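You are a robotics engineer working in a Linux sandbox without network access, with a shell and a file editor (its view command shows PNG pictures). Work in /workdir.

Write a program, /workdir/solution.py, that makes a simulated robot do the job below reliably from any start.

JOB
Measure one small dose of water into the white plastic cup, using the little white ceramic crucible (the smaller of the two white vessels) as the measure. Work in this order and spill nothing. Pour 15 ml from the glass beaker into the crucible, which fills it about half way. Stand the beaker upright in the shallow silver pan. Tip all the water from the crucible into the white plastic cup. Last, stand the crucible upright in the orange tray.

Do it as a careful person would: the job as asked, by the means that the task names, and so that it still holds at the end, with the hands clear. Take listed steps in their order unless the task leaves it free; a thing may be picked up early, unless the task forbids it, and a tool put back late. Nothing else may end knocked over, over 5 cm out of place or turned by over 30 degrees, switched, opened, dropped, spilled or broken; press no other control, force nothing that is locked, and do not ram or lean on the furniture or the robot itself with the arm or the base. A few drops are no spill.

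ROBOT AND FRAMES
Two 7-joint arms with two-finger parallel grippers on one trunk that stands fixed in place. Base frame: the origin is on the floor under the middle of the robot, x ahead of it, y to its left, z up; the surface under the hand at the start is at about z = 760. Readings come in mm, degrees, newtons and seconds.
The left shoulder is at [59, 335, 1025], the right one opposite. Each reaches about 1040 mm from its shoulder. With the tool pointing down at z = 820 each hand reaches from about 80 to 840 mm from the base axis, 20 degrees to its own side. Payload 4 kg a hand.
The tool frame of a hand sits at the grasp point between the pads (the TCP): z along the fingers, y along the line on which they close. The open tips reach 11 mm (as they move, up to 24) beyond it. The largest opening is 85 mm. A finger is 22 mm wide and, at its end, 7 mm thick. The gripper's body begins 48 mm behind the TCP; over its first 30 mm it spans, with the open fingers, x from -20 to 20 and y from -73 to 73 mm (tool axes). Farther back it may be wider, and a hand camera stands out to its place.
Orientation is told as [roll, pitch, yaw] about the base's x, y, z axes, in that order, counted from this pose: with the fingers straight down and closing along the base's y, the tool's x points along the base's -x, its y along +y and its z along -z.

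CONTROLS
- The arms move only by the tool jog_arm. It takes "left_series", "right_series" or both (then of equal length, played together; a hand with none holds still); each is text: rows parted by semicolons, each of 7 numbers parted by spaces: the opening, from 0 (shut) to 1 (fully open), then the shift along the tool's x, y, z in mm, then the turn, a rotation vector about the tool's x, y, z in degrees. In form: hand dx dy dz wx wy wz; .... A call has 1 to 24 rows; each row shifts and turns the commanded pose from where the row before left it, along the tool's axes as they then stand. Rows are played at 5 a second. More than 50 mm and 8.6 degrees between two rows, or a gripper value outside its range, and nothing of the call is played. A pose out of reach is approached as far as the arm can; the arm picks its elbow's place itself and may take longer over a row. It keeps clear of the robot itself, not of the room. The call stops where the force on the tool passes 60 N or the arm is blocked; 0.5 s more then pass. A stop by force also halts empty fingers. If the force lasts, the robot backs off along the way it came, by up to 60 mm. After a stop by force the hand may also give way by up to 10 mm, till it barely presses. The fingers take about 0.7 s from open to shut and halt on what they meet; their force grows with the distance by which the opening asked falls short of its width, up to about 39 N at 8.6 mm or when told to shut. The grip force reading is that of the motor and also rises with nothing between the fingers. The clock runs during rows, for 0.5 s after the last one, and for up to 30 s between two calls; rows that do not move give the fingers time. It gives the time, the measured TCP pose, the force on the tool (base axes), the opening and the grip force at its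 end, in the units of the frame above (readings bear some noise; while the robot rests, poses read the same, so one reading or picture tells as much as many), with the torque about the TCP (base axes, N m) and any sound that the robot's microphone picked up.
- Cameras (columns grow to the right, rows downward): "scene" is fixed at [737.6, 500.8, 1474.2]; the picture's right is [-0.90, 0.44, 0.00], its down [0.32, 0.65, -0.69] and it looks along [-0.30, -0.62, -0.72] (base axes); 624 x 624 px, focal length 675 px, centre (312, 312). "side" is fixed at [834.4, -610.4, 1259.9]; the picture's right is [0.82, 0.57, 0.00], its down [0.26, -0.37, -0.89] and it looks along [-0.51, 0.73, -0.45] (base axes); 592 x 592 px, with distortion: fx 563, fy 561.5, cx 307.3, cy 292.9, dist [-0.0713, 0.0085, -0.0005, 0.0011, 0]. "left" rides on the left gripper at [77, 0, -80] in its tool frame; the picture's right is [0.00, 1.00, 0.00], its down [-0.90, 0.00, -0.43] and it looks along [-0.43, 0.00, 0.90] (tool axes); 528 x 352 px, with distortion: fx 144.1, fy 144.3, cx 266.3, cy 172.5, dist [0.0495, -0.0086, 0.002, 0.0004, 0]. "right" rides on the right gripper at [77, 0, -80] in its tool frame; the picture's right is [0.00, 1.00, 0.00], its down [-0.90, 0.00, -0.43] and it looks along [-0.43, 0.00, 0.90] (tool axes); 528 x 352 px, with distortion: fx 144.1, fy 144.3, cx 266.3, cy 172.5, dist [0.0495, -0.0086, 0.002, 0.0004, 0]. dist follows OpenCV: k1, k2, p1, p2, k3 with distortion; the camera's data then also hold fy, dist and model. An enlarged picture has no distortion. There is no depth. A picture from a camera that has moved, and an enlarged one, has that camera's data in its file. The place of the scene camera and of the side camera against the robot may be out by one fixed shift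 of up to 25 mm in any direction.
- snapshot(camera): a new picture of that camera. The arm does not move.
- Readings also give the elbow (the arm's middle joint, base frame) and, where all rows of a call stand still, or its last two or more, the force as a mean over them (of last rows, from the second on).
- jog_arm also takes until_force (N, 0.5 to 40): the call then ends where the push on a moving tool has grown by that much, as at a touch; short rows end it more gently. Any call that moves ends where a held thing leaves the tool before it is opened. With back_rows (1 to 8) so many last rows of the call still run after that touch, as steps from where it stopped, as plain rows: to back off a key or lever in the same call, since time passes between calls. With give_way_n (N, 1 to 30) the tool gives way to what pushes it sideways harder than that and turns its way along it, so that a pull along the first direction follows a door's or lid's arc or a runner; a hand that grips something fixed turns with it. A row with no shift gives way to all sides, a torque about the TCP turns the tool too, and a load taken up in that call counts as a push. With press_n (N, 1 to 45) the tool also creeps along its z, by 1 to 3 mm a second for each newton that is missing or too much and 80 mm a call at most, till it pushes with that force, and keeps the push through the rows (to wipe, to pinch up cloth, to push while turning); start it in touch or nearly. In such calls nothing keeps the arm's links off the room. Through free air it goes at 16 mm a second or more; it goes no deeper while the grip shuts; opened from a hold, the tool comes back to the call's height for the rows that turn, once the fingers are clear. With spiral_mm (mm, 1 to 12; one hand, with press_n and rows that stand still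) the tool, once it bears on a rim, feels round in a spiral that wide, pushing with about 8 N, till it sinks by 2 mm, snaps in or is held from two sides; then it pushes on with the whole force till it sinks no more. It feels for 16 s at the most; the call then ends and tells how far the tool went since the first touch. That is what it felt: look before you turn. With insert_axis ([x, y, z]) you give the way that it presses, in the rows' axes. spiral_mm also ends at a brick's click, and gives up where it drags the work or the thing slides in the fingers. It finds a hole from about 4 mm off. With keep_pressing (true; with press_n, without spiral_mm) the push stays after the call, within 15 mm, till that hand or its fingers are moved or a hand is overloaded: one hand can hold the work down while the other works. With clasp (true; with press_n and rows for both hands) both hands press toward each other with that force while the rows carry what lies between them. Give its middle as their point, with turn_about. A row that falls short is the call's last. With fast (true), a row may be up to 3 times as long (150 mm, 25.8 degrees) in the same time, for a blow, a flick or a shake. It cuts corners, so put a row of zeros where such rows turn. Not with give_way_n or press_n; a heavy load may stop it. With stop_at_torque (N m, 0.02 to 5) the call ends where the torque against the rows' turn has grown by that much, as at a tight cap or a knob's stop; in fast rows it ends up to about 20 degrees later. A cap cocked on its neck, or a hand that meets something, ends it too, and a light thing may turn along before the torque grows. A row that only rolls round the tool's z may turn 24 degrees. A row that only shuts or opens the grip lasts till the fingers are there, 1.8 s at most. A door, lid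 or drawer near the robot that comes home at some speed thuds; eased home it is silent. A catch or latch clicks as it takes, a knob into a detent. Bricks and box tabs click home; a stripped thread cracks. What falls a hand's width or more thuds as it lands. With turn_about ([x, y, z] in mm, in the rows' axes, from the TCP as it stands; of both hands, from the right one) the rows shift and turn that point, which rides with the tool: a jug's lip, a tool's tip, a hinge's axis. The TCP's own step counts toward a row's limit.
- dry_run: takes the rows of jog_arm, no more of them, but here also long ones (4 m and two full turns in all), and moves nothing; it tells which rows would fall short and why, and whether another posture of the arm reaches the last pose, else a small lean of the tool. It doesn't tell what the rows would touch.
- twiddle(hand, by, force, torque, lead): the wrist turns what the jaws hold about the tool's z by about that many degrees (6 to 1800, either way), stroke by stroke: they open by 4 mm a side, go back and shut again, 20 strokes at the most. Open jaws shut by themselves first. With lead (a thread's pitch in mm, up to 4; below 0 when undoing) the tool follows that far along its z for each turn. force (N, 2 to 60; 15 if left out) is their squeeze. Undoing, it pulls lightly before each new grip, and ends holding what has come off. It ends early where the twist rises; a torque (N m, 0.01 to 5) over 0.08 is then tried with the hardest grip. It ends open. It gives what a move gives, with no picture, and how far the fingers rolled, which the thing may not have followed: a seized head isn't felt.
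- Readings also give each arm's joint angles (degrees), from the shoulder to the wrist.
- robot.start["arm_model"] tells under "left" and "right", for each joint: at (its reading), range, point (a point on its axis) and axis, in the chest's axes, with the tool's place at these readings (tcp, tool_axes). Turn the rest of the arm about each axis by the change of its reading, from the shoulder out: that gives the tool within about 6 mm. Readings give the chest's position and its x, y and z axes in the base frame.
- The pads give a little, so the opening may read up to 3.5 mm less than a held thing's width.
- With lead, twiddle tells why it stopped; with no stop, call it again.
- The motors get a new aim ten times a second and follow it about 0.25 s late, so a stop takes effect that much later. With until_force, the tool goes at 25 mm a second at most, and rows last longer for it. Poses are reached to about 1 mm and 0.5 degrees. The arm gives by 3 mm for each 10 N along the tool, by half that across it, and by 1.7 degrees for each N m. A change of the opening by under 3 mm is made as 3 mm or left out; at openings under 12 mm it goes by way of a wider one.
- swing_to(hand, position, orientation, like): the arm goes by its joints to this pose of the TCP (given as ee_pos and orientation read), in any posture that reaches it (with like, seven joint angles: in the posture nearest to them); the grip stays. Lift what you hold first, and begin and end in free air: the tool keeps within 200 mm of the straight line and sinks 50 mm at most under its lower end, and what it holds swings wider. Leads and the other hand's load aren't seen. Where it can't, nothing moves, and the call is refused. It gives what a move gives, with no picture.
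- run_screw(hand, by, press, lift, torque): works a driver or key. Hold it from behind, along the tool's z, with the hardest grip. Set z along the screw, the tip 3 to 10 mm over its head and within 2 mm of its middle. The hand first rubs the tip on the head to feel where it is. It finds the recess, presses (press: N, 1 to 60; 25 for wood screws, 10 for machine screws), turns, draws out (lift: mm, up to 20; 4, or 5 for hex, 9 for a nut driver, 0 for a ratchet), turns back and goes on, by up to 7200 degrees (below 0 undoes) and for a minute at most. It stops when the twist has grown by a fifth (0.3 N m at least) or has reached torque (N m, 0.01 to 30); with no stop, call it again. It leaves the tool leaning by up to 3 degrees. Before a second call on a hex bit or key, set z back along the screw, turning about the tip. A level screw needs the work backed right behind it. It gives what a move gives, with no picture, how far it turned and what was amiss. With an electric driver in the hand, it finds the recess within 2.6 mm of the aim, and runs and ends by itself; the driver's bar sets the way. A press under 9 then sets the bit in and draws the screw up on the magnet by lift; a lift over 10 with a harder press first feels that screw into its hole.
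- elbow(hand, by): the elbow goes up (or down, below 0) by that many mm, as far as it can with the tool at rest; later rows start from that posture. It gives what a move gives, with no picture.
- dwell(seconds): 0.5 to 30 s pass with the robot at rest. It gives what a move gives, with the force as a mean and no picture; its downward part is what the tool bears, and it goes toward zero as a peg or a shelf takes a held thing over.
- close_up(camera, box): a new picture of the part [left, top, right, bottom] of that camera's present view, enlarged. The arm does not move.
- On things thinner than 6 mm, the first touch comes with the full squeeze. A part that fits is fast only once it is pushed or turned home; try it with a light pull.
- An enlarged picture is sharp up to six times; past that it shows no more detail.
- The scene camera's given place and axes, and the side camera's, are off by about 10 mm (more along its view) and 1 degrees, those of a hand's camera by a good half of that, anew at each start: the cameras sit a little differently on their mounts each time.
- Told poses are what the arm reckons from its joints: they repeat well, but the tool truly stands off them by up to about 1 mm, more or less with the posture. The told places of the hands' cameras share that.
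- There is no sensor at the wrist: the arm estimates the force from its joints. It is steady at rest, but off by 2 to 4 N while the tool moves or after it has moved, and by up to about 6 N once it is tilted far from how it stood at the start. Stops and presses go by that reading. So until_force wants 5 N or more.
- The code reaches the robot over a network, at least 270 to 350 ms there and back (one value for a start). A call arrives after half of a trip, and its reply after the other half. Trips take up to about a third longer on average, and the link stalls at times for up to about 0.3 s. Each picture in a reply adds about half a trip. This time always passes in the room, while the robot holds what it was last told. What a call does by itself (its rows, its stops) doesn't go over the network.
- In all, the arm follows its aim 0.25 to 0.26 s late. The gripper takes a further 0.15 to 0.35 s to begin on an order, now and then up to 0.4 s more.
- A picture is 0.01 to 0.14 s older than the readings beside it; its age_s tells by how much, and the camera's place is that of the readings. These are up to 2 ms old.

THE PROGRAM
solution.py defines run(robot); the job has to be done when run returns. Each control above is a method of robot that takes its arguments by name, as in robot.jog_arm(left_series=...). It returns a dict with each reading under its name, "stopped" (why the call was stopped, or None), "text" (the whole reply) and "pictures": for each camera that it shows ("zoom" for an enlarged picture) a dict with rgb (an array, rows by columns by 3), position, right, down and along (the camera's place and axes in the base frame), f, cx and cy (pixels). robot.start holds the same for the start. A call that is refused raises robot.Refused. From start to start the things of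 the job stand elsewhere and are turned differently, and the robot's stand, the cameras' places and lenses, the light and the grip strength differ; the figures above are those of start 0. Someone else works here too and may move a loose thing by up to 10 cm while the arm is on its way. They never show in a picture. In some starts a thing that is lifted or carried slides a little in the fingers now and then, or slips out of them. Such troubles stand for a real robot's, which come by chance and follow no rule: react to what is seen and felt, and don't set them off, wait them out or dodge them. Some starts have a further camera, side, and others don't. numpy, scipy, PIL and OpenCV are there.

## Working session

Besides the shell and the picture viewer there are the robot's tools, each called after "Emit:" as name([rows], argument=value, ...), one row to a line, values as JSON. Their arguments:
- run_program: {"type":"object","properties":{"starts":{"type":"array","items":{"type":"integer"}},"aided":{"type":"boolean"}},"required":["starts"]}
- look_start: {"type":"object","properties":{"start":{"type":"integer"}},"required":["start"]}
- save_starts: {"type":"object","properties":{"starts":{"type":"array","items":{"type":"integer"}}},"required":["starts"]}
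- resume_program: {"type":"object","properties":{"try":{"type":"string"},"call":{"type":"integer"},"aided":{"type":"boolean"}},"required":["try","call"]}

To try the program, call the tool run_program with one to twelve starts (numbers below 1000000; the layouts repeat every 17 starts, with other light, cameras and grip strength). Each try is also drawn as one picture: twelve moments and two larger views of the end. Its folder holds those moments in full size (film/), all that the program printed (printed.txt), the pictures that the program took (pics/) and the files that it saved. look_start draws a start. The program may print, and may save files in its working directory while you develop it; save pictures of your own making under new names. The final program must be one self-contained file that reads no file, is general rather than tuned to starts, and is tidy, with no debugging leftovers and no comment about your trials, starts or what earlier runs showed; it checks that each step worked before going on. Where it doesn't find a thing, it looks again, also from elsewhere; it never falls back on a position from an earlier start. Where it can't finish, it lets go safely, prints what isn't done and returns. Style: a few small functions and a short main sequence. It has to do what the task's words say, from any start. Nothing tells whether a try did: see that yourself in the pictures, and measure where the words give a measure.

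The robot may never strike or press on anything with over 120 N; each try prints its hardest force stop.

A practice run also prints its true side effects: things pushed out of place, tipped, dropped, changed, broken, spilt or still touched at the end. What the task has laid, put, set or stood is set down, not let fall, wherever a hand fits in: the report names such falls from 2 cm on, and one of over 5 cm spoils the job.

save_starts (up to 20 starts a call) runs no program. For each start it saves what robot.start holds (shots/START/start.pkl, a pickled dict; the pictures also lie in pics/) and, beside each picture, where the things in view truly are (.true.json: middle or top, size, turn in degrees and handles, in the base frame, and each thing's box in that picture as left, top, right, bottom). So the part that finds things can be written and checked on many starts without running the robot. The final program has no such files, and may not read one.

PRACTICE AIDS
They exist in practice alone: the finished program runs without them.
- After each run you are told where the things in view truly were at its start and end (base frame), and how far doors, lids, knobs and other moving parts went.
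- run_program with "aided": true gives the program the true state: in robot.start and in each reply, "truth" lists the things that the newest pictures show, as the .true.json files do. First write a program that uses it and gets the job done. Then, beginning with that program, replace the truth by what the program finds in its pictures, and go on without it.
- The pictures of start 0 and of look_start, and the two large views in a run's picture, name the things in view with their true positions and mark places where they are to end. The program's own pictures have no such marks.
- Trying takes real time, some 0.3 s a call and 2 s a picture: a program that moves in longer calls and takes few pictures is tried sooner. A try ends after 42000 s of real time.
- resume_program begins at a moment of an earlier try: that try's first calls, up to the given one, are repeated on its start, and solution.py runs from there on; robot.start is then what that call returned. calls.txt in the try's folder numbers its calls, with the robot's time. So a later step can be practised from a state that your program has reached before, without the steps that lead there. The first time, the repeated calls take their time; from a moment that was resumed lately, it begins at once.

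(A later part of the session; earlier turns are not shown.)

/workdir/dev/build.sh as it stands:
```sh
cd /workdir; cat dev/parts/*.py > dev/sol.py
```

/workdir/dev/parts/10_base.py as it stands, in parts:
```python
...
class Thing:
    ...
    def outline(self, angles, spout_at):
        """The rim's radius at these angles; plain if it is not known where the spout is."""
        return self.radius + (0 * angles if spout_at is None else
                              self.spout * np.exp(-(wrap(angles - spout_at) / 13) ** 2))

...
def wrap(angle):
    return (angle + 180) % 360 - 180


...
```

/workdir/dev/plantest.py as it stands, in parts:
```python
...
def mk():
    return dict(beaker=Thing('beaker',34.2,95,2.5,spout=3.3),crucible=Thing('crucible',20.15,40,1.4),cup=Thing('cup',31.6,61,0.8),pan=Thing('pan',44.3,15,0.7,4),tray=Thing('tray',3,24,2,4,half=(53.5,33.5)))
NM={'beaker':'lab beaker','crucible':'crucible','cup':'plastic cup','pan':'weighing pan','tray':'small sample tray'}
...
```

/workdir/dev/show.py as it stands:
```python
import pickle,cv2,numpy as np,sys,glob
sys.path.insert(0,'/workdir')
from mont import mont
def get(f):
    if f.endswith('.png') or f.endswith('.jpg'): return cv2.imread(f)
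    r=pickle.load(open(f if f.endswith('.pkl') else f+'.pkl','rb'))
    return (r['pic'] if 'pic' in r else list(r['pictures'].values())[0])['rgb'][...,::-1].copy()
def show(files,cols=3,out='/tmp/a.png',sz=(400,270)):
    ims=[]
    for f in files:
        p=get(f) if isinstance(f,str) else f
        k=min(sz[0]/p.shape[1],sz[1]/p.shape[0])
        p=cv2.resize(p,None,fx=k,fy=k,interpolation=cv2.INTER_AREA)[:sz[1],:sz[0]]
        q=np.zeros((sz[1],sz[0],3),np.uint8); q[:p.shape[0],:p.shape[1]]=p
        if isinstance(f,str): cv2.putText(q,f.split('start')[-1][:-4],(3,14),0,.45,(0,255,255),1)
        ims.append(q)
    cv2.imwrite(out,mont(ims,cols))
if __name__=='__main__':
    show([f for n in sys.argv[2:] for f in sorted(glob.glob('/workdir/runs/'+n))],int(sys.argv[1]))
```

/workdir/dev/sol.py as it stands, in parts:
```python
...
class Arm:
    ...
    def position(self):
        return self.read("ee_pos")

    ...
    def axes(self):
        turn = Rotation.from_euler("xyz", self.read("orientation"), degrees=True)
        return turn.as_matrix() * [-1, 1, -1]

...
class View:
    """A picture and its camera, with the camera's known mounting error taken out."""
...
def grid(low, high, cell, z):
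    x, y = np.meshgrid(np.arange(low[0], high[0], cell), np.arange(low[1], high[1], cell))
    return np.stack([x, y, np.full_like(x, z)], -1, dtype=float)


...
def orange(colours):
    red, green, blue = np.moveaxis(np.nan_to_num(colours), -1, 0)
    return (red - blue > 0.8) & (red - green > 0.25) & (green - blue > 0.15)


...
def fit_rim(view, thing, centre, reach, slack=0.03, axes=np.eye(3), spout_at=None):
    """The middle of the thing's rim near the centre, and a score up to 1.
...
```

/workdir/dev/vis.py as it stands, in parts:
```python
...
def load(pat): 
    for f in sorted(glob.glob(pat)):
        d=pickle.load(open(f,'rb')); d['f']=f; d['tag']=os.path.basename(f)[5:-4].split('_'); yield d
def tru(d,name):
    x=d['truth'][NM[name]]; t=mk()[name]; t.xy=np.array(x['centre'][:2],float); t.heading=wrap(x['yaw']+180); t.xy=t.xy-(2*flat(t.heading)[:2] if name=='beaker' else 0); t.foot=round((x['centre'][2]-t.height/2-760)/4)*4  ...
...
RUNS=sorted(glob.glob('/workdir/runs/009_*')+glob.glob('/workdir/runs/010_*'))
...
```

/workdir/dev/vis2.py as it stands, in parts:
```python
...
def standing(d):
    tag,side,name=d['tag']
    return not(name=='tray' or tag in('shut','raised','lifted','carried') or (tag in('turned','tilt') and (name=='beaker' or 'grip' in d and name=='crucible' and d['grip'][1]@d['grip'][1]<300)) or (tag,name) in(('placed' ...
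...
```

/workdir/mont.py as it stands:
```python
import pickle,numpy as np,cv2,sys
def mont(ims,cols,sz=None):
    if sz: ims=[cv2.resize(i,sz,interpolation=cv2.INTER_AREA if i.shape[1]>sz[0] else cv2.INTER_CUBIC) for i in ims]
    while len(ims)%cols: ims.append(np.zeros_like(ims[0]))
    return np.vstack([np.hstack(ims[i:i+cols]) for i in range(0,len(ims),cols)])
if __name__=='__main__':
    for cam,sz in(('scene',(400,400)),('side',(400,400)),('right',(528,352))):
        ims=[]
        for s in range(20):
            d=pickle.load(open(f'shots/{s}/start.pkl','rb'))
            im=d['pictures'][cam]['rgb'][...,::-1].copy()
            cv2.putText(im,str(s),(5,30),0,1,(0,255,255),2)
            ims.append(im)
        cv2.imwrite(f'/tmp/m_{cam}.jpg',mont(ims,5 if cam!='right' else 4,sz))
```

```bash
cd /workdir; ls runs; ls runs/007_start17 runs/010_start1 | head -150 | tr '\n' ' '
```

```text
002_start0
003_start0
004_start0
005_start0
006_start0
007_start17
007_start34
007_start51
007_start68
009_start10
009_start2
010_start1
010_start11
010_start15
010_start16
010_start4
010_start6
runs/007_start17: c1.pkl calls.txt dry.pkl film film.png lvl0.pkl lvl1.pkl p0.pkl p1.pkl p2.pkl pics post.pkl pre.pkl printed.txt solution.py wet.pkl  runs/010_start1: calls.txt film film.png log.txt p003_tour0_left.pkl p004_tour0_left_crucible.pkl p005_tour0_left_cup.pkl p006_tour0_left_pan.pkl p007_tour0_left_tray.pkl p009_tour1_left.pkl p010_tour1_left_crucible.pkl p011_tour1_left_cup.pkl p012_tour1_left_tray.pkl p014_tour2_left.pkl p015_tour2_left_crucible.pkl p016_tour2_left_cup.pkl p017_tour2_left_pan.pkl p018_tour2_left_tray.pkl p023_tour0_right.pkl p024_tour0_right_beaker.pkl p025_tour0_right_crucible.pkl p026_tour0_right_cup.pkl p027_tour0_right_pan.pkl p028_tour0_right_tray.pkl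 p030_tour1_right.pkl p031_tour1_right_beaker.pkl p032_tour1_right_crucible.pkl p033_tour1_right_pan.pkl p035_tour2_right.pkl p036_tour2_right_beaker.pkl p037_tour2_right_crucible.pkl p038_tour2_right_cup.pkl p039_tour2_right_pan.pkl p040_tour2_right_tray.pkl p044_scene.pkl p050_over_right_beaker.pkl p052_near_right_beaker.pkl p055_at_right_beaker.pkl p057_shut_right_beaker.pkl p059_raised_right_beaker.pkl p061_lifted_right_beaker.pkl p067_turned_right_crucible.pkl p068_turned_right_beaker.pkl p070_tilt_right_crucible.pkl p071_tilt_right_beaker.pkl p075_short_right_pan.pkl p076_carried_right_beaker.pkl p082_placed_right_beaker.pkl p083_placed_right_pan.pkl p091_over_left_crucible.pkl p093_near_left_crucible.pkl p096_at_left_crucible.pkl p098_shut_left_crucible.pkl p100_raised_left_crucible.pkl p102_lifted_left_crucible.pkl p109_turned_left_cup.pkl p110_turned_left_crucible.pkl p113_tilt_left_cup.pkl p114_tilt_left_crucible.pkl p119_short_left_tray.pkl p120_carried_left_crucible.pkl p126_placed_left_crucible.pkl p127_placed_left_tray.pkl pics printed.txt solution.py start.pkl 
```

View /workdir/start0/pics/000_scene.png

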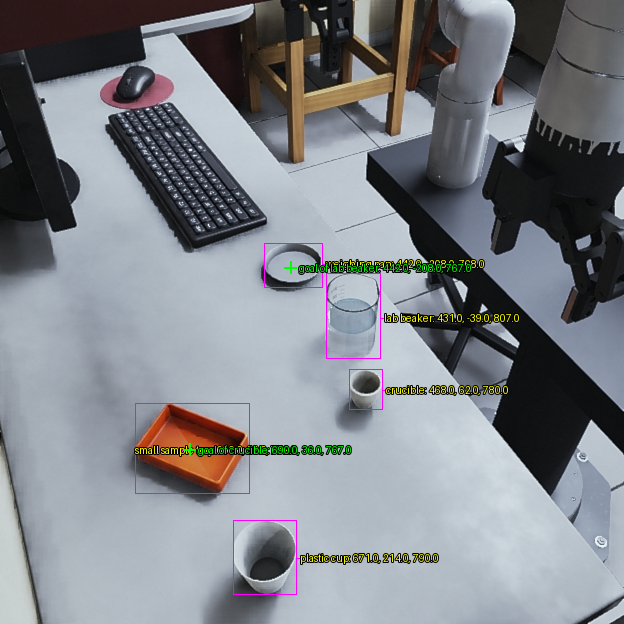

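```bash
cd /workdir; sed -i "s/Thing('beaker',34.2,95,2.5,spout=3.3)/Thing('beaker',34.5,95,1.7,spout=3.7)/" dev/plantest.py; sh dev/build.sh; python3 dev/show.py 4 '010_start*/p*tour?_right_beaker.pkl'
```

```text
(no output)
```

View /tmp/a.png

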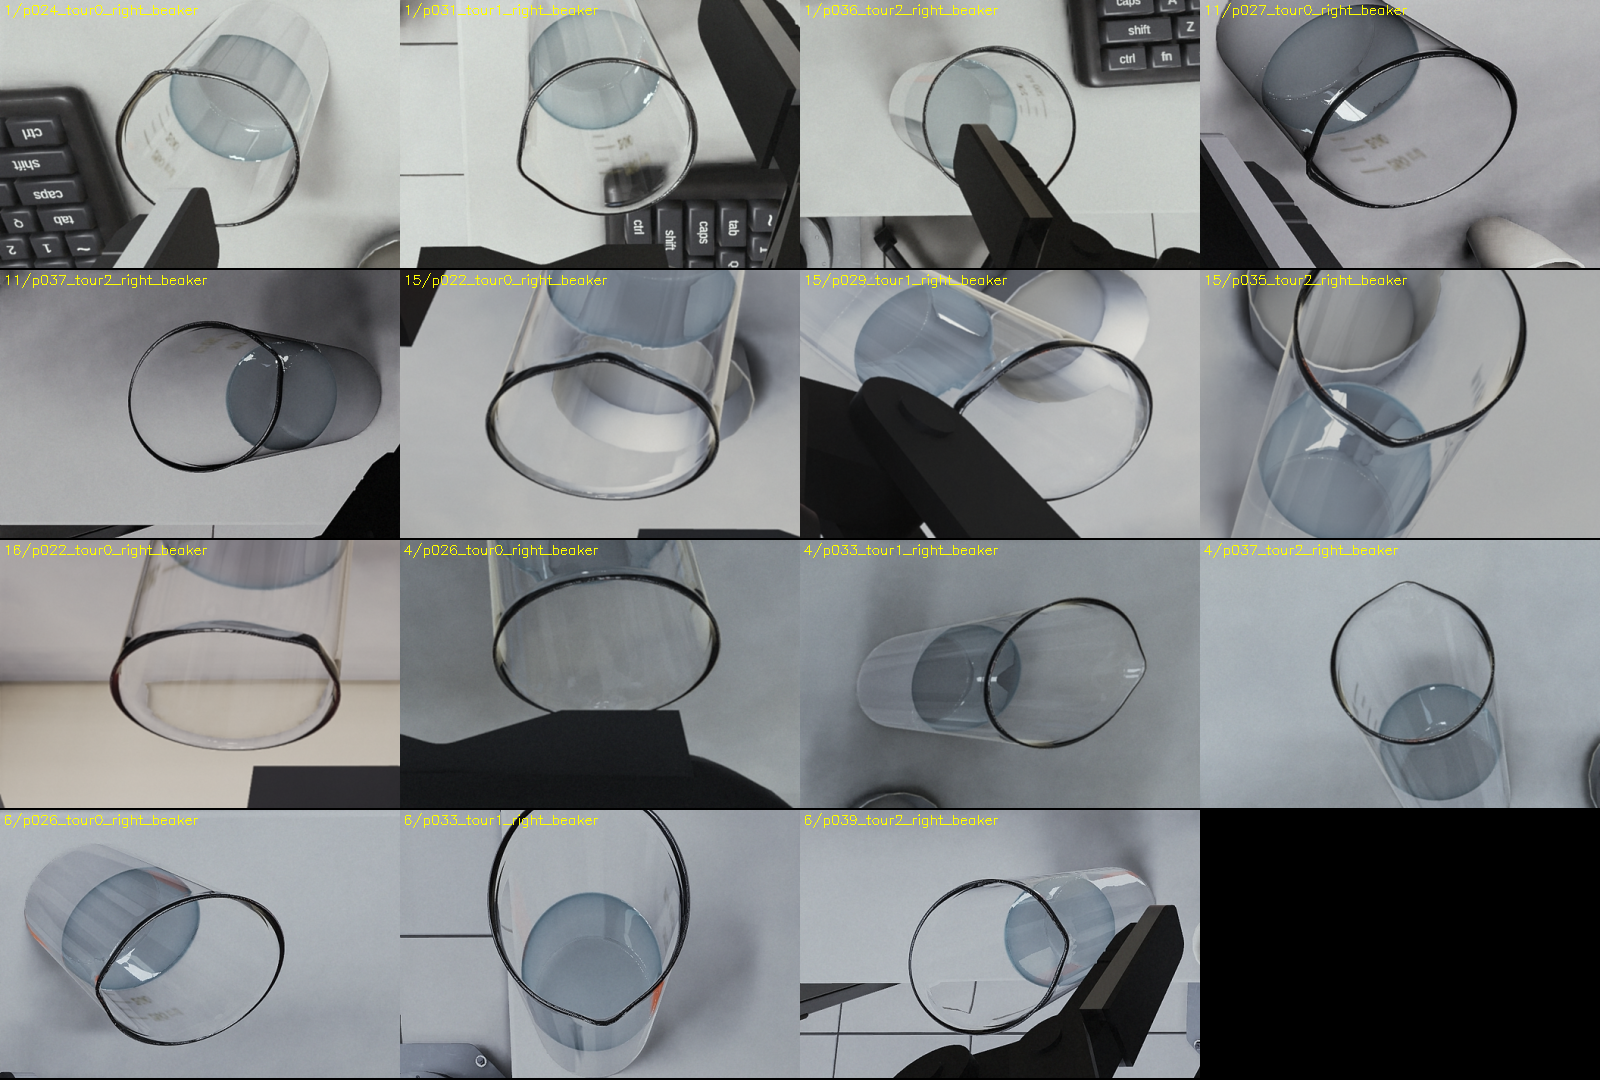

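```bash
cd /workdir; time python3 dev/vis2.py 2>&1 | tail -60
```

```text
low start10/p012_tour1_left_cup 0.14 1.4
009_start10/p016_tour2_left_crucible.pkl 0.40 [19.3  0.6  0.4]
low start10/p088_near_left_crucible 0.32 2.3
009_start10/p036_tour2_right_crucible.pkl 0.44 [19.4  0.1  0.4]
low start10/p076_placed_right_beaker 0.00 28.8
low start2/p007_tour0_left_pan 0.12 11.3
low start2/p030_tour1_right_beaker 0.19 1.0
009_start2/p086_tilt_right_crucible.pkl 0.49 [19.5  1.1  0.5]
low start1/p004_tour0_left_crucible 0.33 0.3
low start1/p025_tour0_right_crucible 0.16 1.0
low start1/p032_tour1_right_crucible 0.31 0.2
low start11/p006_tour0_left_cup 0.23 2.2
low start11/p013_tour1_left_cup 0.18 0.8
010_start11/p027_tour0_right_beaker.pkl 0.50 [35.6  1.4  0.5]
010_start11/p114_tilt_right_crucible.pkl 0.45 [19.4  0.5  0.4]
low start15/p004_tour0_left_beaker 0.14 0.9
low start15/p007_tour0_left_pan 0.08 14.6
low start15/p011_tour1_left_cup 0.21 0.7
low start16/p004_tour0_left_beaker 0.13 18.9
010_start16/p014_tour2_left_crucible.pkl 0.42 [19.3  1.   0.4]
low start4/p004_tour0_left_beaker 0.13 15.3
low start6/p007_tour0_left_pan 0.20 2.0
low start6/p012_tour1_left_cup 0.24 1.1
low start6/p017_tour2_left_crucible 0.34 0.6
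low start6/p099_at_left_crucible 0.18 14.0
('beaker', False) 31 r 33.85 33.93 34.18 34.39 34.65 err [0.5 1.  1.2] sc [39.8 42.7 52.  59.3]
('beaker', True) 29 r 34.03 34.38 34.69 35.09 35.62 err [0.6 1.2 1.6] sc [36.6 37.9 47.9 51.4]
('crucible', False) 60 r 19.41 20.02 20.20 20.33 20.45 err [0.5 0.8 1.1] sc [35.1 41.9 45.5 51.7]
('crucible', True) 35 r 19.25 19.85 20.17 20.22 20.28 err [0.5 1.3 1.9] sc [36.2 36.7 40.2 42.5]
('cup', False) 7 r 31.24 31.40 31.63 31.74 31.74 err [0.4 0.7 0.7] sc [52.8 53.4 55.2 58. ]
('cup', True) 30 r 31.08 31.19 31.42 31.74 31.89 err [0.5 1.  1.9] sc [35.4 36.9 50.8 55.4]
('pan', False) 7 r 43.94 43.98 44.12 44.23 44.24 err [0.6 0.8 1. ] sc [50.7 52.1 56.4 63.9]
('pan', True) 32 r 43.44 44.04 44.27 44.41 44.91 err [0.6 0.9 1.3] sc [35.7 45.1 59.4 63.6]
real	0m32.404s
user	0m30.089s
sys	0m2.423s
```

```bash
cd /workdir; cat > dev/spout.py <<'EOF'
from vis2 import *
G,A=pickle.load(open('/workdir/dev/G.pkl','rb'))
def ridge(view, centre, spokes, radii, wall):
    step = 0.125
    colours = view.colours(centre + radii[..., None] * spokes[:, None], blur=1.0)
    edges = np.nan_to_num(np.linalg.norm(np.gradient(colours, axis=1), axis=2))
    edges /= edges.max(1, keepdims=True) + 0.01
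    return sum(np.roll(edges, side * round(wall / 2 / step), axis=1) for side in (-1, 1))
def spout_scores(view,thing,centre,axes=np.eye(3)):
    radii=thing.radius+np.arange(-4,8,.125)
    grey=view.colours(centre+radii[None,:,None]*(AROUND@axes.T)[:,None],blur=1.0).mean(2)
    dark=np.nan_to_num(cv2.GaussianBlur(grey,(61,1),16)-cv2.GaussianBlur(grey,(15,1),3))
    dark=np.maximum(dark,0); dark/=dark.max(1,keepdims=True)+.05
    rows=np.arange(len(ANGLES))
    col=lambda at: np.round((thing.outline(ANGLES,at)-radii[0])/.125).astype(int)
    return np.array([dark[rows,col(at)].sum() for at in ANGLES])-dark[rows,col(None)].sum()
if __name__=='__main__':
  for run in RUNS:
    for side in('left','right'):
      tot=0
      for d in load(f'{run}/p*_*_{side}_beaker.pkl'):
        if not standing(d): continue
        t=tru(d,'beaker'); v=View(d['pic'],G[run,side]); c,sc=fit_rim(v,t,t.top,14)
        if sc<.3: continue
        s=spout_scores(v,t,c); i=s.argmax(); far=abs(wrap(ANGLES-ANGLES[i]))>25
        print(d['f'][18:-4],'%.2f'%sc,'best %.1f next %.1f err %.0f'%(s[i],s[far].max(),wrap(ANGLES[i]-t.heading)))
EOF
cd dev; python3 spout.py
```

```text
start10/p004_tour0_left_beaker 0.40 best 5.4 next 4.1 err -95
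start10/p024_tour0_right_beaker 0.52 best 7.5 next 7.3 err -134
start10/p031_tour1_right_beaker 0.50 best 0.2 next -1.5 err -8
start10/p035_tour2_right_beaker 0.60 best 2.0 next -4.6 err 1
start10/p046_over_right_beaker 0.52 best 9.4 next -2.0 err -2
start10/p048_near_right_beaker 0.54 best 9.2 next -1.8 err -2
start10/p050_at_right_beaker 0.46 best 3.8 next -1.3 err 1
start2/p004_tour0_left_beaker 0.51 best 7.5 next 5.3 err -5
start2/p023_tour0_right_beaker 0.48 best 7.6 next -0.4 err -2
start2/p034_tour2_right_beaker 0.59 best 4.6 next -4.7 err -2
start2/p071_over_right_beaker 0.68 best 5.7 next -6.9 err 1
start2/p073_near_right_beaker 0.69 best 6.3 next -7.5 err 1
start2/p075_at_right_beaker 0.47 best 9.9 next 0.0 err 1
start2/p099_placed_right_beaker 0.69 best 4.3 next -3.0 err 1
start1/p024_tour0_right_beaker 0.52 best 5.9 next 1.3 err -5
start1/p031_tour1_right_beaker 0.53 best 6.0 next 4.7 err 112
start1/p036_tour2_right_beaker 0.51 best 0.7 next 0.1 err -2
start1/p050_over_right_beaker 0.64 best 8.1 next -6.8 err 1
start1/p052_near_right_beaker 0.65 best 8.3 next -7.3 err 1
start1/p055_at_right_beaker 0.53 best 9.4 next 2.1 err 1
start1/p082_placed_right_beaker 0.62 best 9.7 next -6.4 err 0
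start11/p004_tour0_left_beaker 0.37 best 5.0 next 2.1 err -6
start11/p011_tour1_left_beaker 0.56 best 9.5 next 2.4 err 0
start11/p017_tour2_left_beaker 0.56 best 2.8 next 1.8 err 3
start11/p027_tour0_right_beaker 0.51 best 5.0 next 0.0 err -90
start11/p037_tour2_right_beaker 0.54 best 9.0 next 4.9 err 0
start11/p076_over_right_beaker 0.59 best 2.9 next 1.9 err -15
start11/p078_near_right_beaker 0.59 best 3.9 next 2.5 err -15
start11/p081_at_right_beaker 0.40 best 10.5 next 2.0 err 0
start11/p091_again_right_beaker 0.58 best -0.4 next -0.6 err 14
start11/p095_over_right_beaker 0.61 best -0.8 next -1.0 err -16
start11/p097_near_right_beaker 0.60 best 2.8 next 2.3 err -13
start11/p100_at_right_beaker 0.40 best 8.7 next 0.7 err -1
start11/p127_placed_right_beaker 0.59 best -0.2 next -1.1 err 14
start15/p022_tour0_right_beaker 0.52 best 6.0 next -1.5 err -3
start15/p029_tour1_right_beaker 0.37 best 5.3 next 0.3 err -3
start15/p035_tour2_right_beaker 0.41 best 8.9 next 3.6 err 0
start16/p022_tour0_right_beaker 0.56 best 8.4 next 2.8 err 0
start16/p072_over_right_beaker 0.67 best 10.3 next -5.1 err 0
start16/p074_near_right_beaker 0.67 best 10.6 next -4.7 err 0
start16/p077_at_right_beaker 0.52 best 5.6 next 2.7 err -3
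start16/p103_placed_right_beaker 0.67 best 7.6 next -5.6 err 0
start4/p016_tour2_left_beaker 0.51 best 5.7 next 2.7 err 148
start4/p026_tour0_right_beaker 0.50 best 5.0 next 0.7 err 31
start4/p033_tour1_right_beaker 0.53 best 4.1 next 3.6 err 7
start4/p037_tour2_right_beaker 0.56 best 5.2 next 3.6 err -5
start4/p048_over_right_beaker 0.65 best 7.9 next -6.8 err 1
start4/p050_near_right_beaker 0.65 best 8.5 next -6.5 err 1
start4/p053_at_right_beaker 0.52 best 8.0 next 0.0 err 1
start4/p081_placed_right_beaker 0.61 best 10.4 next -2.7 err 1
start6/p004_tour0_left_beaker 0.58 best 7.9 next 0.9 err 3
start6/p011_tour1_left_beaker 0.59 best 6.7 next -1.9 err 0
start6/p016_tour2_left_beaker 0.38 best 4.3 next 0.0 err 0
start6/p026_tour0_right_beaker 0.55 best 10.5 next 3.4 err -3
start6/p033_tour1_right_beaker 0.48 best 7.5 next 0.5 err 0
start6/p039_tour2_right_beaker 0.55 best 9.8 next 0.7 err 0
start6/p051_over_right_beaker 0.62 best 5.3 next -7.0 err 0
start6/p053_near_right_beaker 0.62 best 7.0 next -6.4 err 0
start6/p056_at_right_beaker 0.48 best 8.5 next -1.3 err 0
start6/p085_placed_right_beaker 0.61 best 5.1 next -7.4 err 0
```

```bash
cd /workdir; python3 dev/show.py 3 '010_start11/p076*' '010_start11/p095*' '010_start11/p127*' '010_start11/p081*' '009_start10/p004*' '009_start10/p024*'
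```

```text
(no output)
```

View /tmp/a.png

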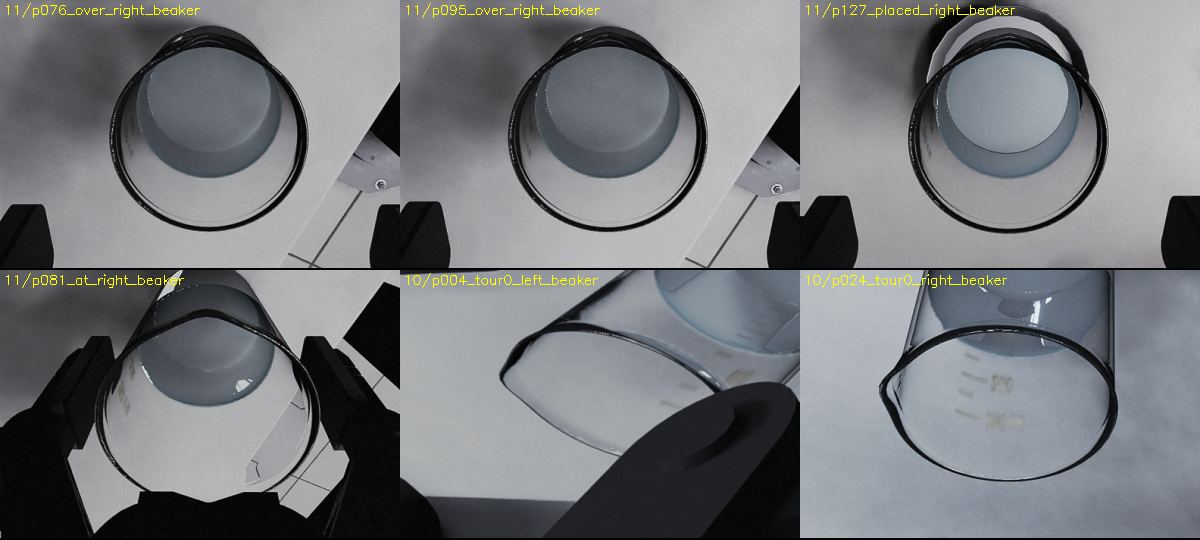

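```bash
cd /workdir; cat > dev/spout.py <<'EOF'
from vis2 import *
G,A=pickle.load(open('/workdir/dev/G.pkl','rb'))
P=dict(w=1.0,s=3,a=1.0)
def edge_ways(view, points):
    grey = view.colours(points).mean(2)
    slope = np.nan_to_num(cv2.Sobel(grey, -1, 1, 0) + 1j * cv2.Sobel(grey, -1, 0, 1)) / 8
    way = slope ** 2 / (cv2.GaussianBlur(abs(slope) ** 2, (0, 0), P['s']) + FAINT ** 2)
    return way / np.maximum(abs(way), 1.5)
def spout_scores(view,thing,centre,axes=np.eye(3)):
    cell=.25
    local=grid([-42,-42],[42,42],cell,0); way=edge_ways(view,centre+local@axes.T)
    x,y=local[...,0],local[...,1]; r=np.hypot(x,y); m=(r>thing.radius-2)&(r<thing.radius+7)
    r,ang,way=r[m],np.degrees(np.arctan2(y,x))[m],way[m]; way=way*np.exp(-2j*np.radians(ang))
    out=[]
    for at in ANGLES:
        o=thing.outline(ang,at); slope=np.degrees(thing.outline(ang+.5,at)-thing.outline(ang-.5,at))/o
        ring=np.exp(-((r-o)/(P['w']*thing.wall))**2)
        wgt=ring*np.sin(-2*np.arctan(slope))
        bump=ring*(o-thing.radius)/thing.spout
        out.append((way.imag@wgt/abs(wgt).sum(), way.real@bump/bump.sum()))
    return np.array(out)
if __name__=='__main__':
  D=[]
  for run in RUNS:
    for side in('left','right'):
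      for d in load(f'{run}/p*_*_{side}_beaker.pkl'):
        if not standing(d): continue
        t=tru(d,'beaker'); v=View(d['pic'],G[run,side]); c,sc=fit_rim(v,t,t.top,14)
        if sc<.3: continue
        s2=spout_scores(v,t,c); L=d['f'][18:-4]+' %.2f'%sc+' el %2.0f'%np.degrees(np.arcsin((v.position[2]-c[2])/np.linalg.norm(v.position-c)))
        for s in (s2[:,0],s2[:,1],s2[:,0]+.5*s2[:,1]):
          i=s.argmax(); far=abs(wrap(ANGLES-ANGLES[i]))>25
          L+=' | %.2f %.2f err %4.0f'%(s[i],s[far].max(),wrap(ANGLES[i]-t.heading))
        print(L)
EOF
cd dev; python3 spout.py
```

```text
start10/p004_tour0_left_beaker 0.40 el 24 | 0.20 0.13 err    1 | 0.36 0.35 err  169 | 0.37 0.24 err    1
start10/p024_tour0_right_beaker 0.52 el 35 | 0.12 0.05 err   -5 | 0.34 0.31 err  -89 | 0.27 0.19 err   -5
start10/p031_tour1_right_beaker 0.50 el 41 | 0.11 0.09 err  -65 | 0.24 0.17 err -152 | 0.17 0.17 err -149
start10/p035_tour2_right_beaker 0.60 el 55 | 0.17 0.07 err    1 | 0.34 0.24 err    1 | 0.34 0.18 err    1
start10/p046_over_right_beaker 0.52 el 87 | 0.20 0.02 err   -2 | 0.37 0.17 err   -2 | 0.39 0.09 err   -2
start10/p048_near_right_beaker 0.54 el 86 | 0.20 0.02 err   -2 | 0.36 0.16 err   -2 | 0.38 0.09 err   -2
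start10/p050_at_right_beaker 0.46 el 70 | 0.17 0.08 err    1 | 0.37 0.24 err   -2 | 0.35 0.13 err    1
start2/p004_tour0_left_beaker 0.51 el 23 | 0.18 0.12 err   -2 | 0.38 0.35 err   -2 | 0.37 0.29 err   -2
start2/p023_tour0_right_beaker 0.48 el 39 | 0.19 0.06 err   -2 | 0.32 0.20 err    1 | 0.35 0.12 err    1
start2/p034_tour2_right_beaker 0.59 el 60 | 0.20 0.06 err   -2 | 0.33 0.23 err   -2 | 0.36 0.14 err   -2
start2/p071_over_right_beaker 0.68 el 81 | 0.18 0.01 err    1 | 0.37 0.23 err    1 | 0.37 0.11 err    1
start2/p073_near_right_beaker 0.69 el 80 | 0.18 0.01 err    1 | 0.36 0.19 err    1 | 0.36 0.09 err    1
start2/p075_at_right_beaker 0.47 el 52 | 0.14 0.09 err    1 | 0.40 0.20 err   -2 | 0.34 0.12 err    1
start2/p099_placed_right_beaker 0.69 el 80 | 0.21 0.05 err    1 | 0.40 0.33 err    4 | 0.41 0.18 err    1
start1/p024_tour0_right_beaker 0.52 el 51 | 0.14 0.04 err   -2 | 0.45 0.32 err   73 | 0.30 0.19 err   -2
start1/p031_tour1_right_beaker 0.53 el 48 | 0.19 0.08 err    1 | 0.35 0.22 err    1 | 0.36 0.17 err    1
start1/p036_tour2_right_beaker 0.51 el 63 | 0.11 0.09 err  -92 | 0.21 0.18 err  -89 | 0.20 0.13 err  -92
start1/p050_over_right_beaker 0.64 el 77 | 0.21 0.04 err   -2 | 0.35 0.20 err    1 | 0.39 0.13 err    1
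start1/p052_near_right_beaker 0.65 el 75 | 0.22 0.03 err   -2 | 0.34 0.20 err    1 | 0.38 0.13 err   -2
start1/p055_at_right_beaker 0.53 el 84 | 0.23 0.09 err    1 | 0.35 0.35 err    1 | 0.40 0.21 err    1
start1/p082_placed_right_beaker 0.62 el 75 | 0.22 0.04 err    0 | 0.36 0.32 err -174 | 0.37 0.21 err    0
start11/p004_tour0_left_beaker 0.37 el 45 | 0.11 0.07 err   -3 | 0.27 0.26 err  150 | 0.20 0.18 err   -3
start11/p011_tour1_left_beaker 0.56 el 63 | 0.22 0.09 err    0 | 0.36 0.27 err    0 | 0.40 0.21 err    0
start11/p017_tour2_left_beaker 0.56 el 56 | 0.18 0.10 err    0 | 0.31 0.28 err    0 | 0.34 0.22 err    0
start11/p027_tour0_right_beaker 0.51 el 39 | 0.07 0.05 err   -3 | 0.30 0.25 err -117 | 0.20 0.16 err -114
start11/p037_tour2_right_beaker 0.54 el 44 | 0.16 0.08 err    0 | 0.32 0.29 err   -3 | 0.32 0.21 err    0
start11/p076_over_right_beaker 0.59 el 70 | 0.12 0.01 err    0 | 0.34 0.29 err    6 | 0.29 0.09 err    0
start11/p078_near_right_beaker 0.59 el 70 | 0.11 0.01 err    0 | 0.32 0.28 err    6 | 0.26 0.07 err    0
start11/p081_at_right_beaker 0.40 el 45 | 0.13 0.07 err    0 | 0.29 0.27 err -114 | 0.26 0.17 err    0
start11/p091_again_right_beaker 0.58 el 71 | 0.10 0.01 err   -1 | 0.32 0.31 err  -16 | 0.25 0.07 err   -1
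start11/p095_over_right_beaker 0.61 el 71 | 0.12 0.01 err   -1 | 0.33 0.32 err   11 | 0.28 0.07 err   -1
start11/p097_near_right_beaker 0.60 el 70 | 0.11 0.01 err   -1 | 0.32 0.19 err   -1 | 0.27 0.07 err   -1
start11/p100_at_right_beaker 0.40 el 46 | 0.13 0.07 err   -1 | 0.27 0.26 err   -1 | 0.27 0.16 err   -1
start11/p127_placed_right_beaker 0.59 el 70 | 0.12 0.04 err   -1 | 0.35 0.24 err    2 | 0.29 0.12 err   -1
start15/p022_tour0_right_beaker 0.52 el 26 | 0.19 0.12 err    0 | 0.35 0.31 err  -48 | 0.34 0.29 err   -3
start15/p029_tour1_right_beaker 0.37 el 27 | 0.15 0.10 err   -6 | 0.32 0.24 err  -69 | 0.26 0.25 err   -6
start15/p035_tour2_right_beaker 0.41 el 36 | 0.17 0.03 err    0 | 0.36 0.26 err    0 | 0.35 0.14 err    0
start16/p022_tour0_right_beaker 0.56 el 23 | 0.20 0.10 err    0 | 0.37 0.35 err   -6 | 0.37 0.27 err    0
start16/p072_over_right_beaker 0.67 el 70 | 0.21 0.01 err    0 | 0.46 0.27 err    0 | 0.44 0.11 err    0
start16/p074_near_right_beaker 0.67 el 69 | 0.20 0.00 err    0 | 0.45 0.26 err    0 | 0.43 0.10 err    0
start16/p077_at_right_beaker 0.52 el 43 | 0.17 0.06 err    0 | 0.32 0.27 err   -3 | 0.33 0.15 err    0
start16/p103_placed_right_beaker 0.67 el 70 | 0.20 0.07 err    0 | 0.47 0.23 err    0 | 0.44 0.18 err    0
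start4/p016_tour2_left_beaker 0.51 el 32 | 0.17 0.05 err   -2 | 0.32 0.31 err   -2 | 0.33 0.20 err   -2
start4/p026_tour0_right_beaker 0.50 el 31 | 0.11 0.07 err   34 | 0.30 0.27 err   37 | 0.26 0.19 err   34
start4/p033_tour1_right_beaker 0.53 el 37 | 0.11 0.05 err   -2 | 0.25 0.25 err -131 | 0.18 0.15 err   -5
start4/p037_tour2_right_beaker 0.56 el 44 | 0.15 0.06 err    1 | 0.26 0.23 err   -8 | 0.26 0.12 err   -2
start4/p048_over_right_beaker 0.65 el 75 | 0.22 0.03 err    1 | 0.30 0.30 err -176 | 0.37 0.17 err    1
start4/p050_near_right_beaker 0.65 el 73 | 0.23 0.03 err    1 | 0.30 0.28 err    1 | 0.38 0.17 err    1
start4/p053_at_right_beaker 0.52 el 86 | 0.20 0.06 err    1 | 0.29 0.27 err   -2 | 0.34 0.18 err    1
start4/p081_placed_right_beaker 0.61 el 73 | 0.25 0.06 err    1 | 0.38 0.27 err    1 | 0.44 0.18 err    1
start6/p004_tour0_left_beaker 0.58 el 49 | 0.18 0.07 err    0 | 0.32 0.23 err    0 | 0.34 0.15 err    0
start6/p011_tour1_left_beaker 0.59 el 65 | 0.21 0.06 err    0 | 0.37 0.26 err    0 | 0.40 0.15 err    0
start6/p016_tour2_left_beaker 0.38 el 50 | 0.15 0.15 err    0 | 0.25 0.22 err   63 | 0.27 0.26 err   66
start6/p026_tour0_right_beaker 0.55 el 44 | 0.14 0.02 err   -3 | 0.33 0.26 err   -3 | 0.31 0.15 err   -3
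start6/p033_tour1_right_beaker 0.48 el 59 | 0.15 0.03 err    0 | 0.29 0.17 err    0 | 0.29 0.11 err    0
start6/p039_tour2_right_beaker 0.55 el 44 | 0.16 0.09 err    0 | 0.38 0.26 err    0 | 0.36 0.19 err    0
start6/p051_over_right_beaker 0.62 el 80 | 0.18 0.05 err    0 | 0.40 0.22 err    0 | 0.38 0.13 err    0
start6/p053_near_right_beaker 0.62 el 79 | 0.18 0.06 err    0 | 0.40 0.21 err    0 | 0.38 0.14 err    0
start6/p056_at_right_beaker 0.48 el 53 | 0.14 0.06 err    0 | 0.34 0.16 err    0 | 0.31 0.13 err    0
start6/p085_placed_right_beaker 0.61 el 79 | 0.17 0.03 err    0 | 0.38 0.37 err    0 | 0.36 0.20 err    0
```

```bash
cd /workdir; python3 dev/show.py 4 '0[01][09]_start*/p*short_*_tray.pkl' '010_start1[15]/p*tour?_*_tray.pkl' '009_start10/p*tour?_left_tray.pkl'
```

```text
(no output)
```

View /tmp/a.png

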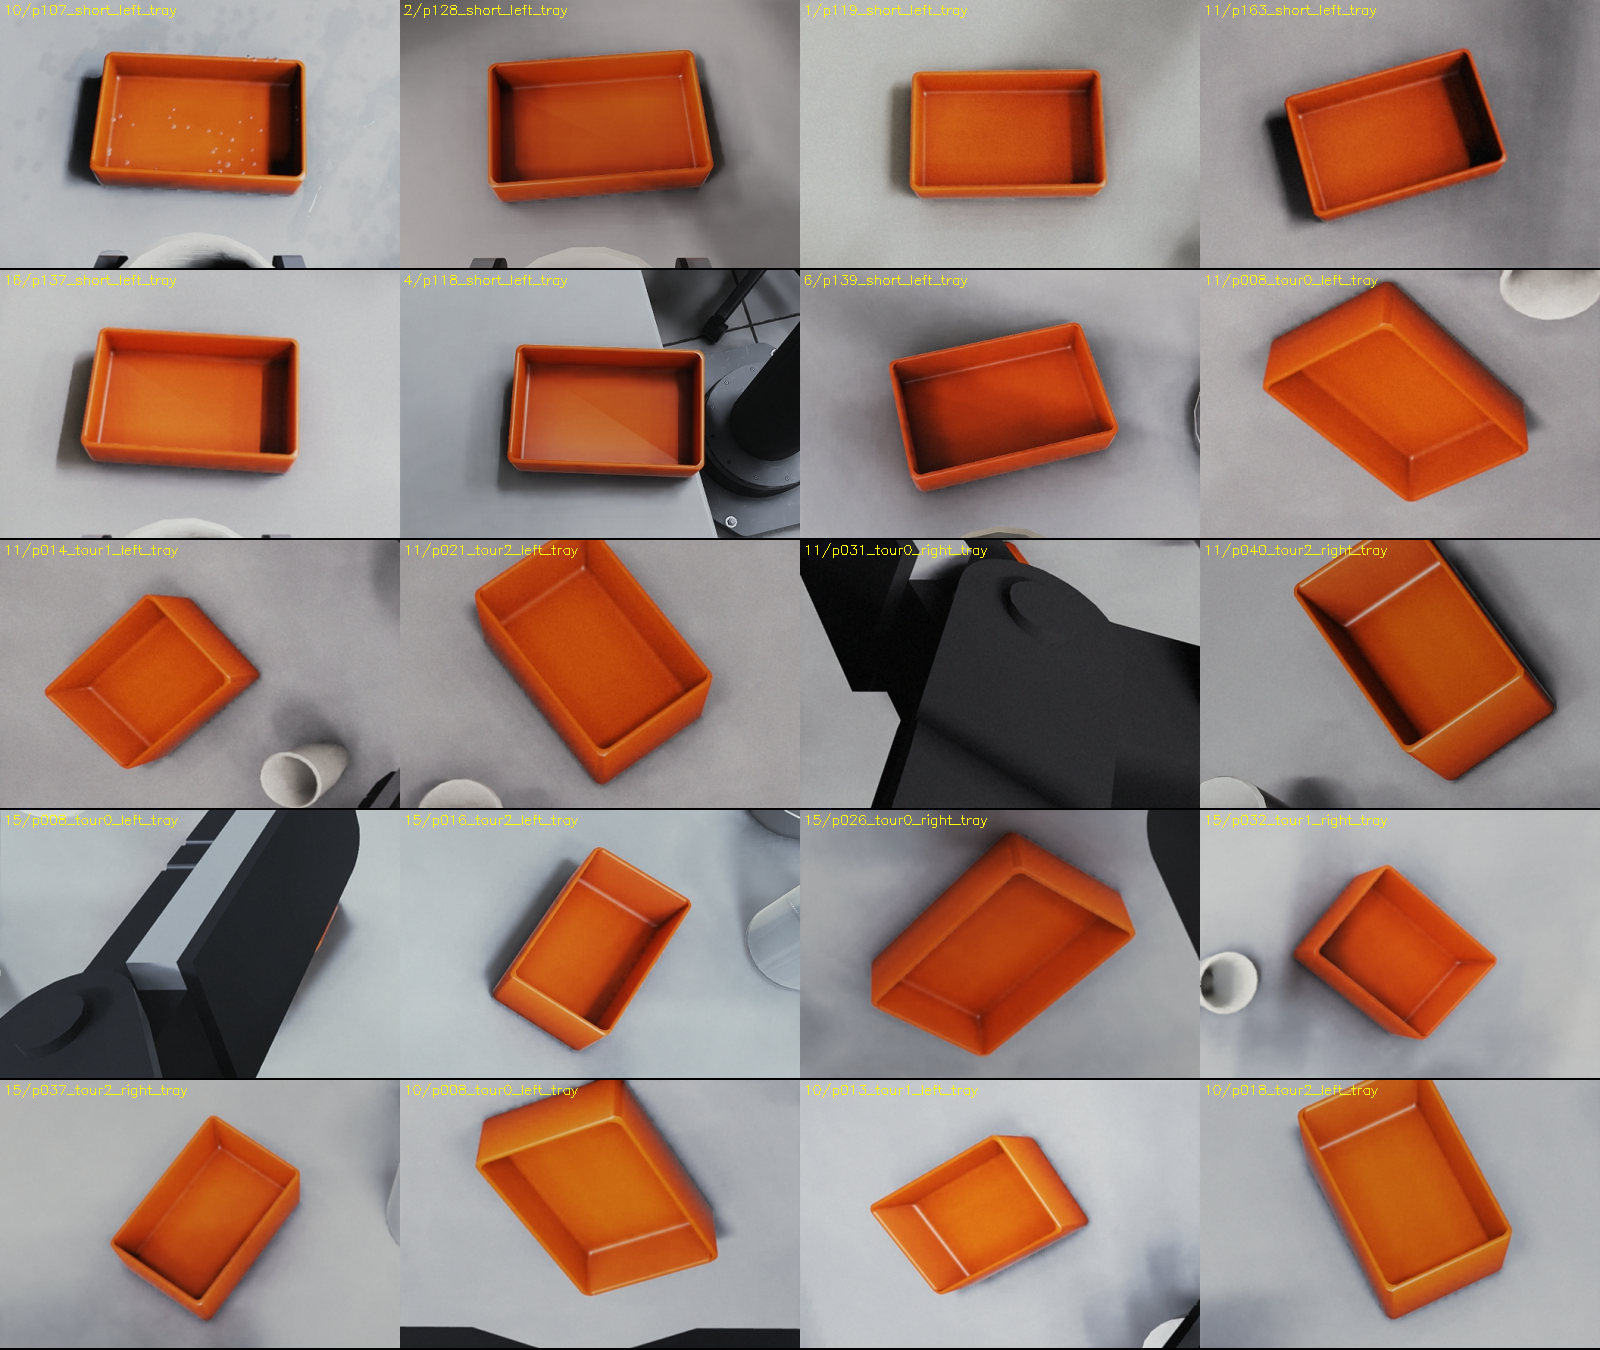

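```bash
cd /workdir; cat > dev/tray.py <<'EOF'
from vis2 import *
G,A=pickle.load(open('/workdir/dev/G.pkl','rb'))
def fit_tray(view, tray):
    """The middle of the tray's rim, its heading, and how well its size fits (up to 1)."""
    points = grid(tray.xy - 130, tray.xy + 130, 1, tray.top[2])
    covered = orange(view.colours(points)) & orange(view.colours(points - (tray.height - 2) * UP))
    labels = cv2.connectedComponents(covered.astype("u1"))[1]
    if not covered.any():
        return tray.top, tray.heading, 0.0
    footprint = points[labels == np.bincount(labels[covered]).argmax()]
    middle, sides, angle = cv2.minAreaRect(footprint[:, :2].astype("f4"))
    misfit = np.abs(np.sort(sides) - np.sort(tray.half) * 2 - 2 * tray.radius - tray.wall).max()
    return np.r_[middle, tray.top[2]], angle + 90 * (sides[1] > sides[0]), 1 - misfit / 10,np.sort(sides)
if __name__=='__main__':
  for run in RUNS:
    for side in('left','right'):
      for d in load(f'{run}/p*_*_{side}_tray.pkl'):
        t=tru(d,'tray'); v=View(d['pic'],G[run,side]); c,h,sc,*s=fit_tray(v,t)
        print(d['f'][18:-4],'%.2f'%sc,(c-t.top)[:2],'%.0f'%(wrap(2*(h-t.heading))/2),*s)
EOF
cd dev; python3 tray.py
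```

```text
start10/p008_tour0_left_tray 0.79 [ 0.2 -0.8] -0 [ 72.9 113.6]
start10/p013_tour1_left_tray 0.69 [-1.3 -2.1] -1 [ 72.  111.9]
start10/p018_tour2_left_tray 0.65 [-1.6 -3.3] -1 [ 71.5 111.6]
start10/p107_short_left_tray 0.22 [3.6 0.2] 0 [ 71.3 107.2]
start10/p115_placed_left_tray -0.26 [5.9 1.6] 0 [ 72.5 102.4]
start10/p028_tour0_right_tray -7.67 [-54.5  13.5] 19 [ 8.5 28.3]
start10/p037_tour2_right_tray 0.59 [-2.6 -1.9] -0 [ 70.9 111.3]
start2/p008_tour0_left_tray 0.78 [-0.5 -0.2] 1 [ 72.8 113.5]
start2/p012_tour1_left_tray -3.51 [-38.9  14.9] 89 [29.9 73.7]
start2/p017_tour2_left_tray 0.80 [-0.   0.3] 1 [ 73.  114.2]
start2/p128_short_left_tray 0.83 [0.2 0.2] 0 [ 73.3 114.7]
start2/p136_placed_left_tray 0.17 [ 4.3 -1.5] 1 [ 73.4 106.7]
start2/p027_tour0_right_tray 0.82 [-0.9 -0.6] 0 [ 73.7 113.2]
start2/p037_tour2_right_tray 0.76 [-1.4 -2.1] 1 [ 72.6 113.2]
start1/p007_tour0_left_tray 0.85 [1.5 0.2] -1 [ 73.5 114.6]
start1/p012_tour1_left_tray 0.76 [ 0.7 -0.9] -1 [ 72.6 113.6]
start1/p018_tour2_left_tray 0.78 [-0.2 -0.4] -0 [ 72.8 113. ]
start1/p119_short_left_tray 0.81 [0.3 0.1] -0 [ 73.1 114.7]
start1/p127_placed_left_tray 0.94 [0.4 0.4] -0 [ 74.4 114.6]
start1/p028_tour0_right_tray -7.96 [-53.7   2.7] 6 [ 5.9 25.4]
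start1/p040_tour2_right_tray 0.79 [-0.7 -0.4] -0 [ 72.9 112.9]
start11/p008_tour0_left_tray 0.84 [2.3 0.7] 0 [ 73.4 115.5]
start11/p014_tour1_left_tray 0.73 [-0.1 -0.6] 0 [ 72.3 113.5]
start11/p021_tour2_left_tray 0.75 [-0.4 -0.1] 0 [ 72.5 112.8]
start11/p163_short_left_tray 0.80 [-0.1  0.7] 0 [ 73.  114.6]
start11/p171_placed_left_tray 0.56 [3.1 0.6] 0 [ 70.7 110.6]
start11/p031_tour0_right_tray 0.00 [0. 0.] 0
start11/p040_tour2_right_tray 0.74 [-1.2 -0. ] 0 [ 72.4 113. ]
start15/p008_tour0_left_tray 0.00 [0. 0.] 0
start15/p016_tour2_left_tray 0.77 [-0.4  0.2] -0 [ 72.9 112.7]
start15/p026_tour0_right_tray 0.81 [ 0.6 -0.3] -0 [ 73.1 113.1]
start15/p032_tour1_right_tray 0.80 [1.8 0.8] -0 [ 73.1 113. ]
start15/p037_tour2_right_tray 0.80 [1.9 0.6] -0 [ 73.3 113. ]
start16/p008_tour0_left_tray 0.71 [-0.  -1.2] -0 [ 72.1 113. ]
start16/p137_short_left_tray 0.73 [ 0.7 -0.1] 0 [ 72.3 113.3]
start16/p145_placed_left_tray 0.12 [4.4 0.2] 0 [ 72.7 106.2]
start16/p026_tour0_right_tray 0.77 [-0.8  0.4] 0 [ 72.7 113. ]
start4/p008_tour0_left_tray 0.84 [-0.2  0.1] -0 [ 74.6 113.4]
start4/p013_tour1_left_tray 0.58 [ 2. -1.] -0 [ 74.5 110.8]
start4/p020_tour2_left_tray -0.14 [ 5.7 -1.3] -0 [ 74.6 103.6]
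start4/p118_short_left_tray 0.78 [ 0.5 -0.6] -0 [ 72.8 113.6]
start4/p126_placed_left_tray -0.13 [ 5.1 -1.9] -0 [ 75.5 103.7]
start4/p030_tour0_right_tray 0.78 [-0.7 -0.1] 0 [ 72.8 115. ]
start4/p040_tour2_right_tray 0.66 [-1.   0.1] 1 [ 72.3 111.6]
start6/p008_tour0_left_tray -1.51 [10.4 32.6] 31 [ 49.9 115. ]
start6/p013_tour1_left_tray 0.74 [-0.9  0.1] 0 [ 72.9 112.4]
start6/p020_tour2_left_tray 0.86 [0.3 1. ] 0 [ 73.9 113.6]
start6/p139_short_left_tray 0.87 [0.6 0.8] 0 [ 73.7 115. ]
start6/p147_placed_left_tray 0.13 [ 2.6 -2.7] 0 [ 74.  106.3]
start6/p030_tour0_right_tray -2.83 [ 10.5 -15.3] 0 [73.6 76.7]
start6/p036_tour1_right_tray 0.85 [0.5 0.4] 1 [ 73.5 113.5]
start6/p042_tour2_right_tray 0.71 [-0.6  0.2] 1 [ 72.1 114.3]
```

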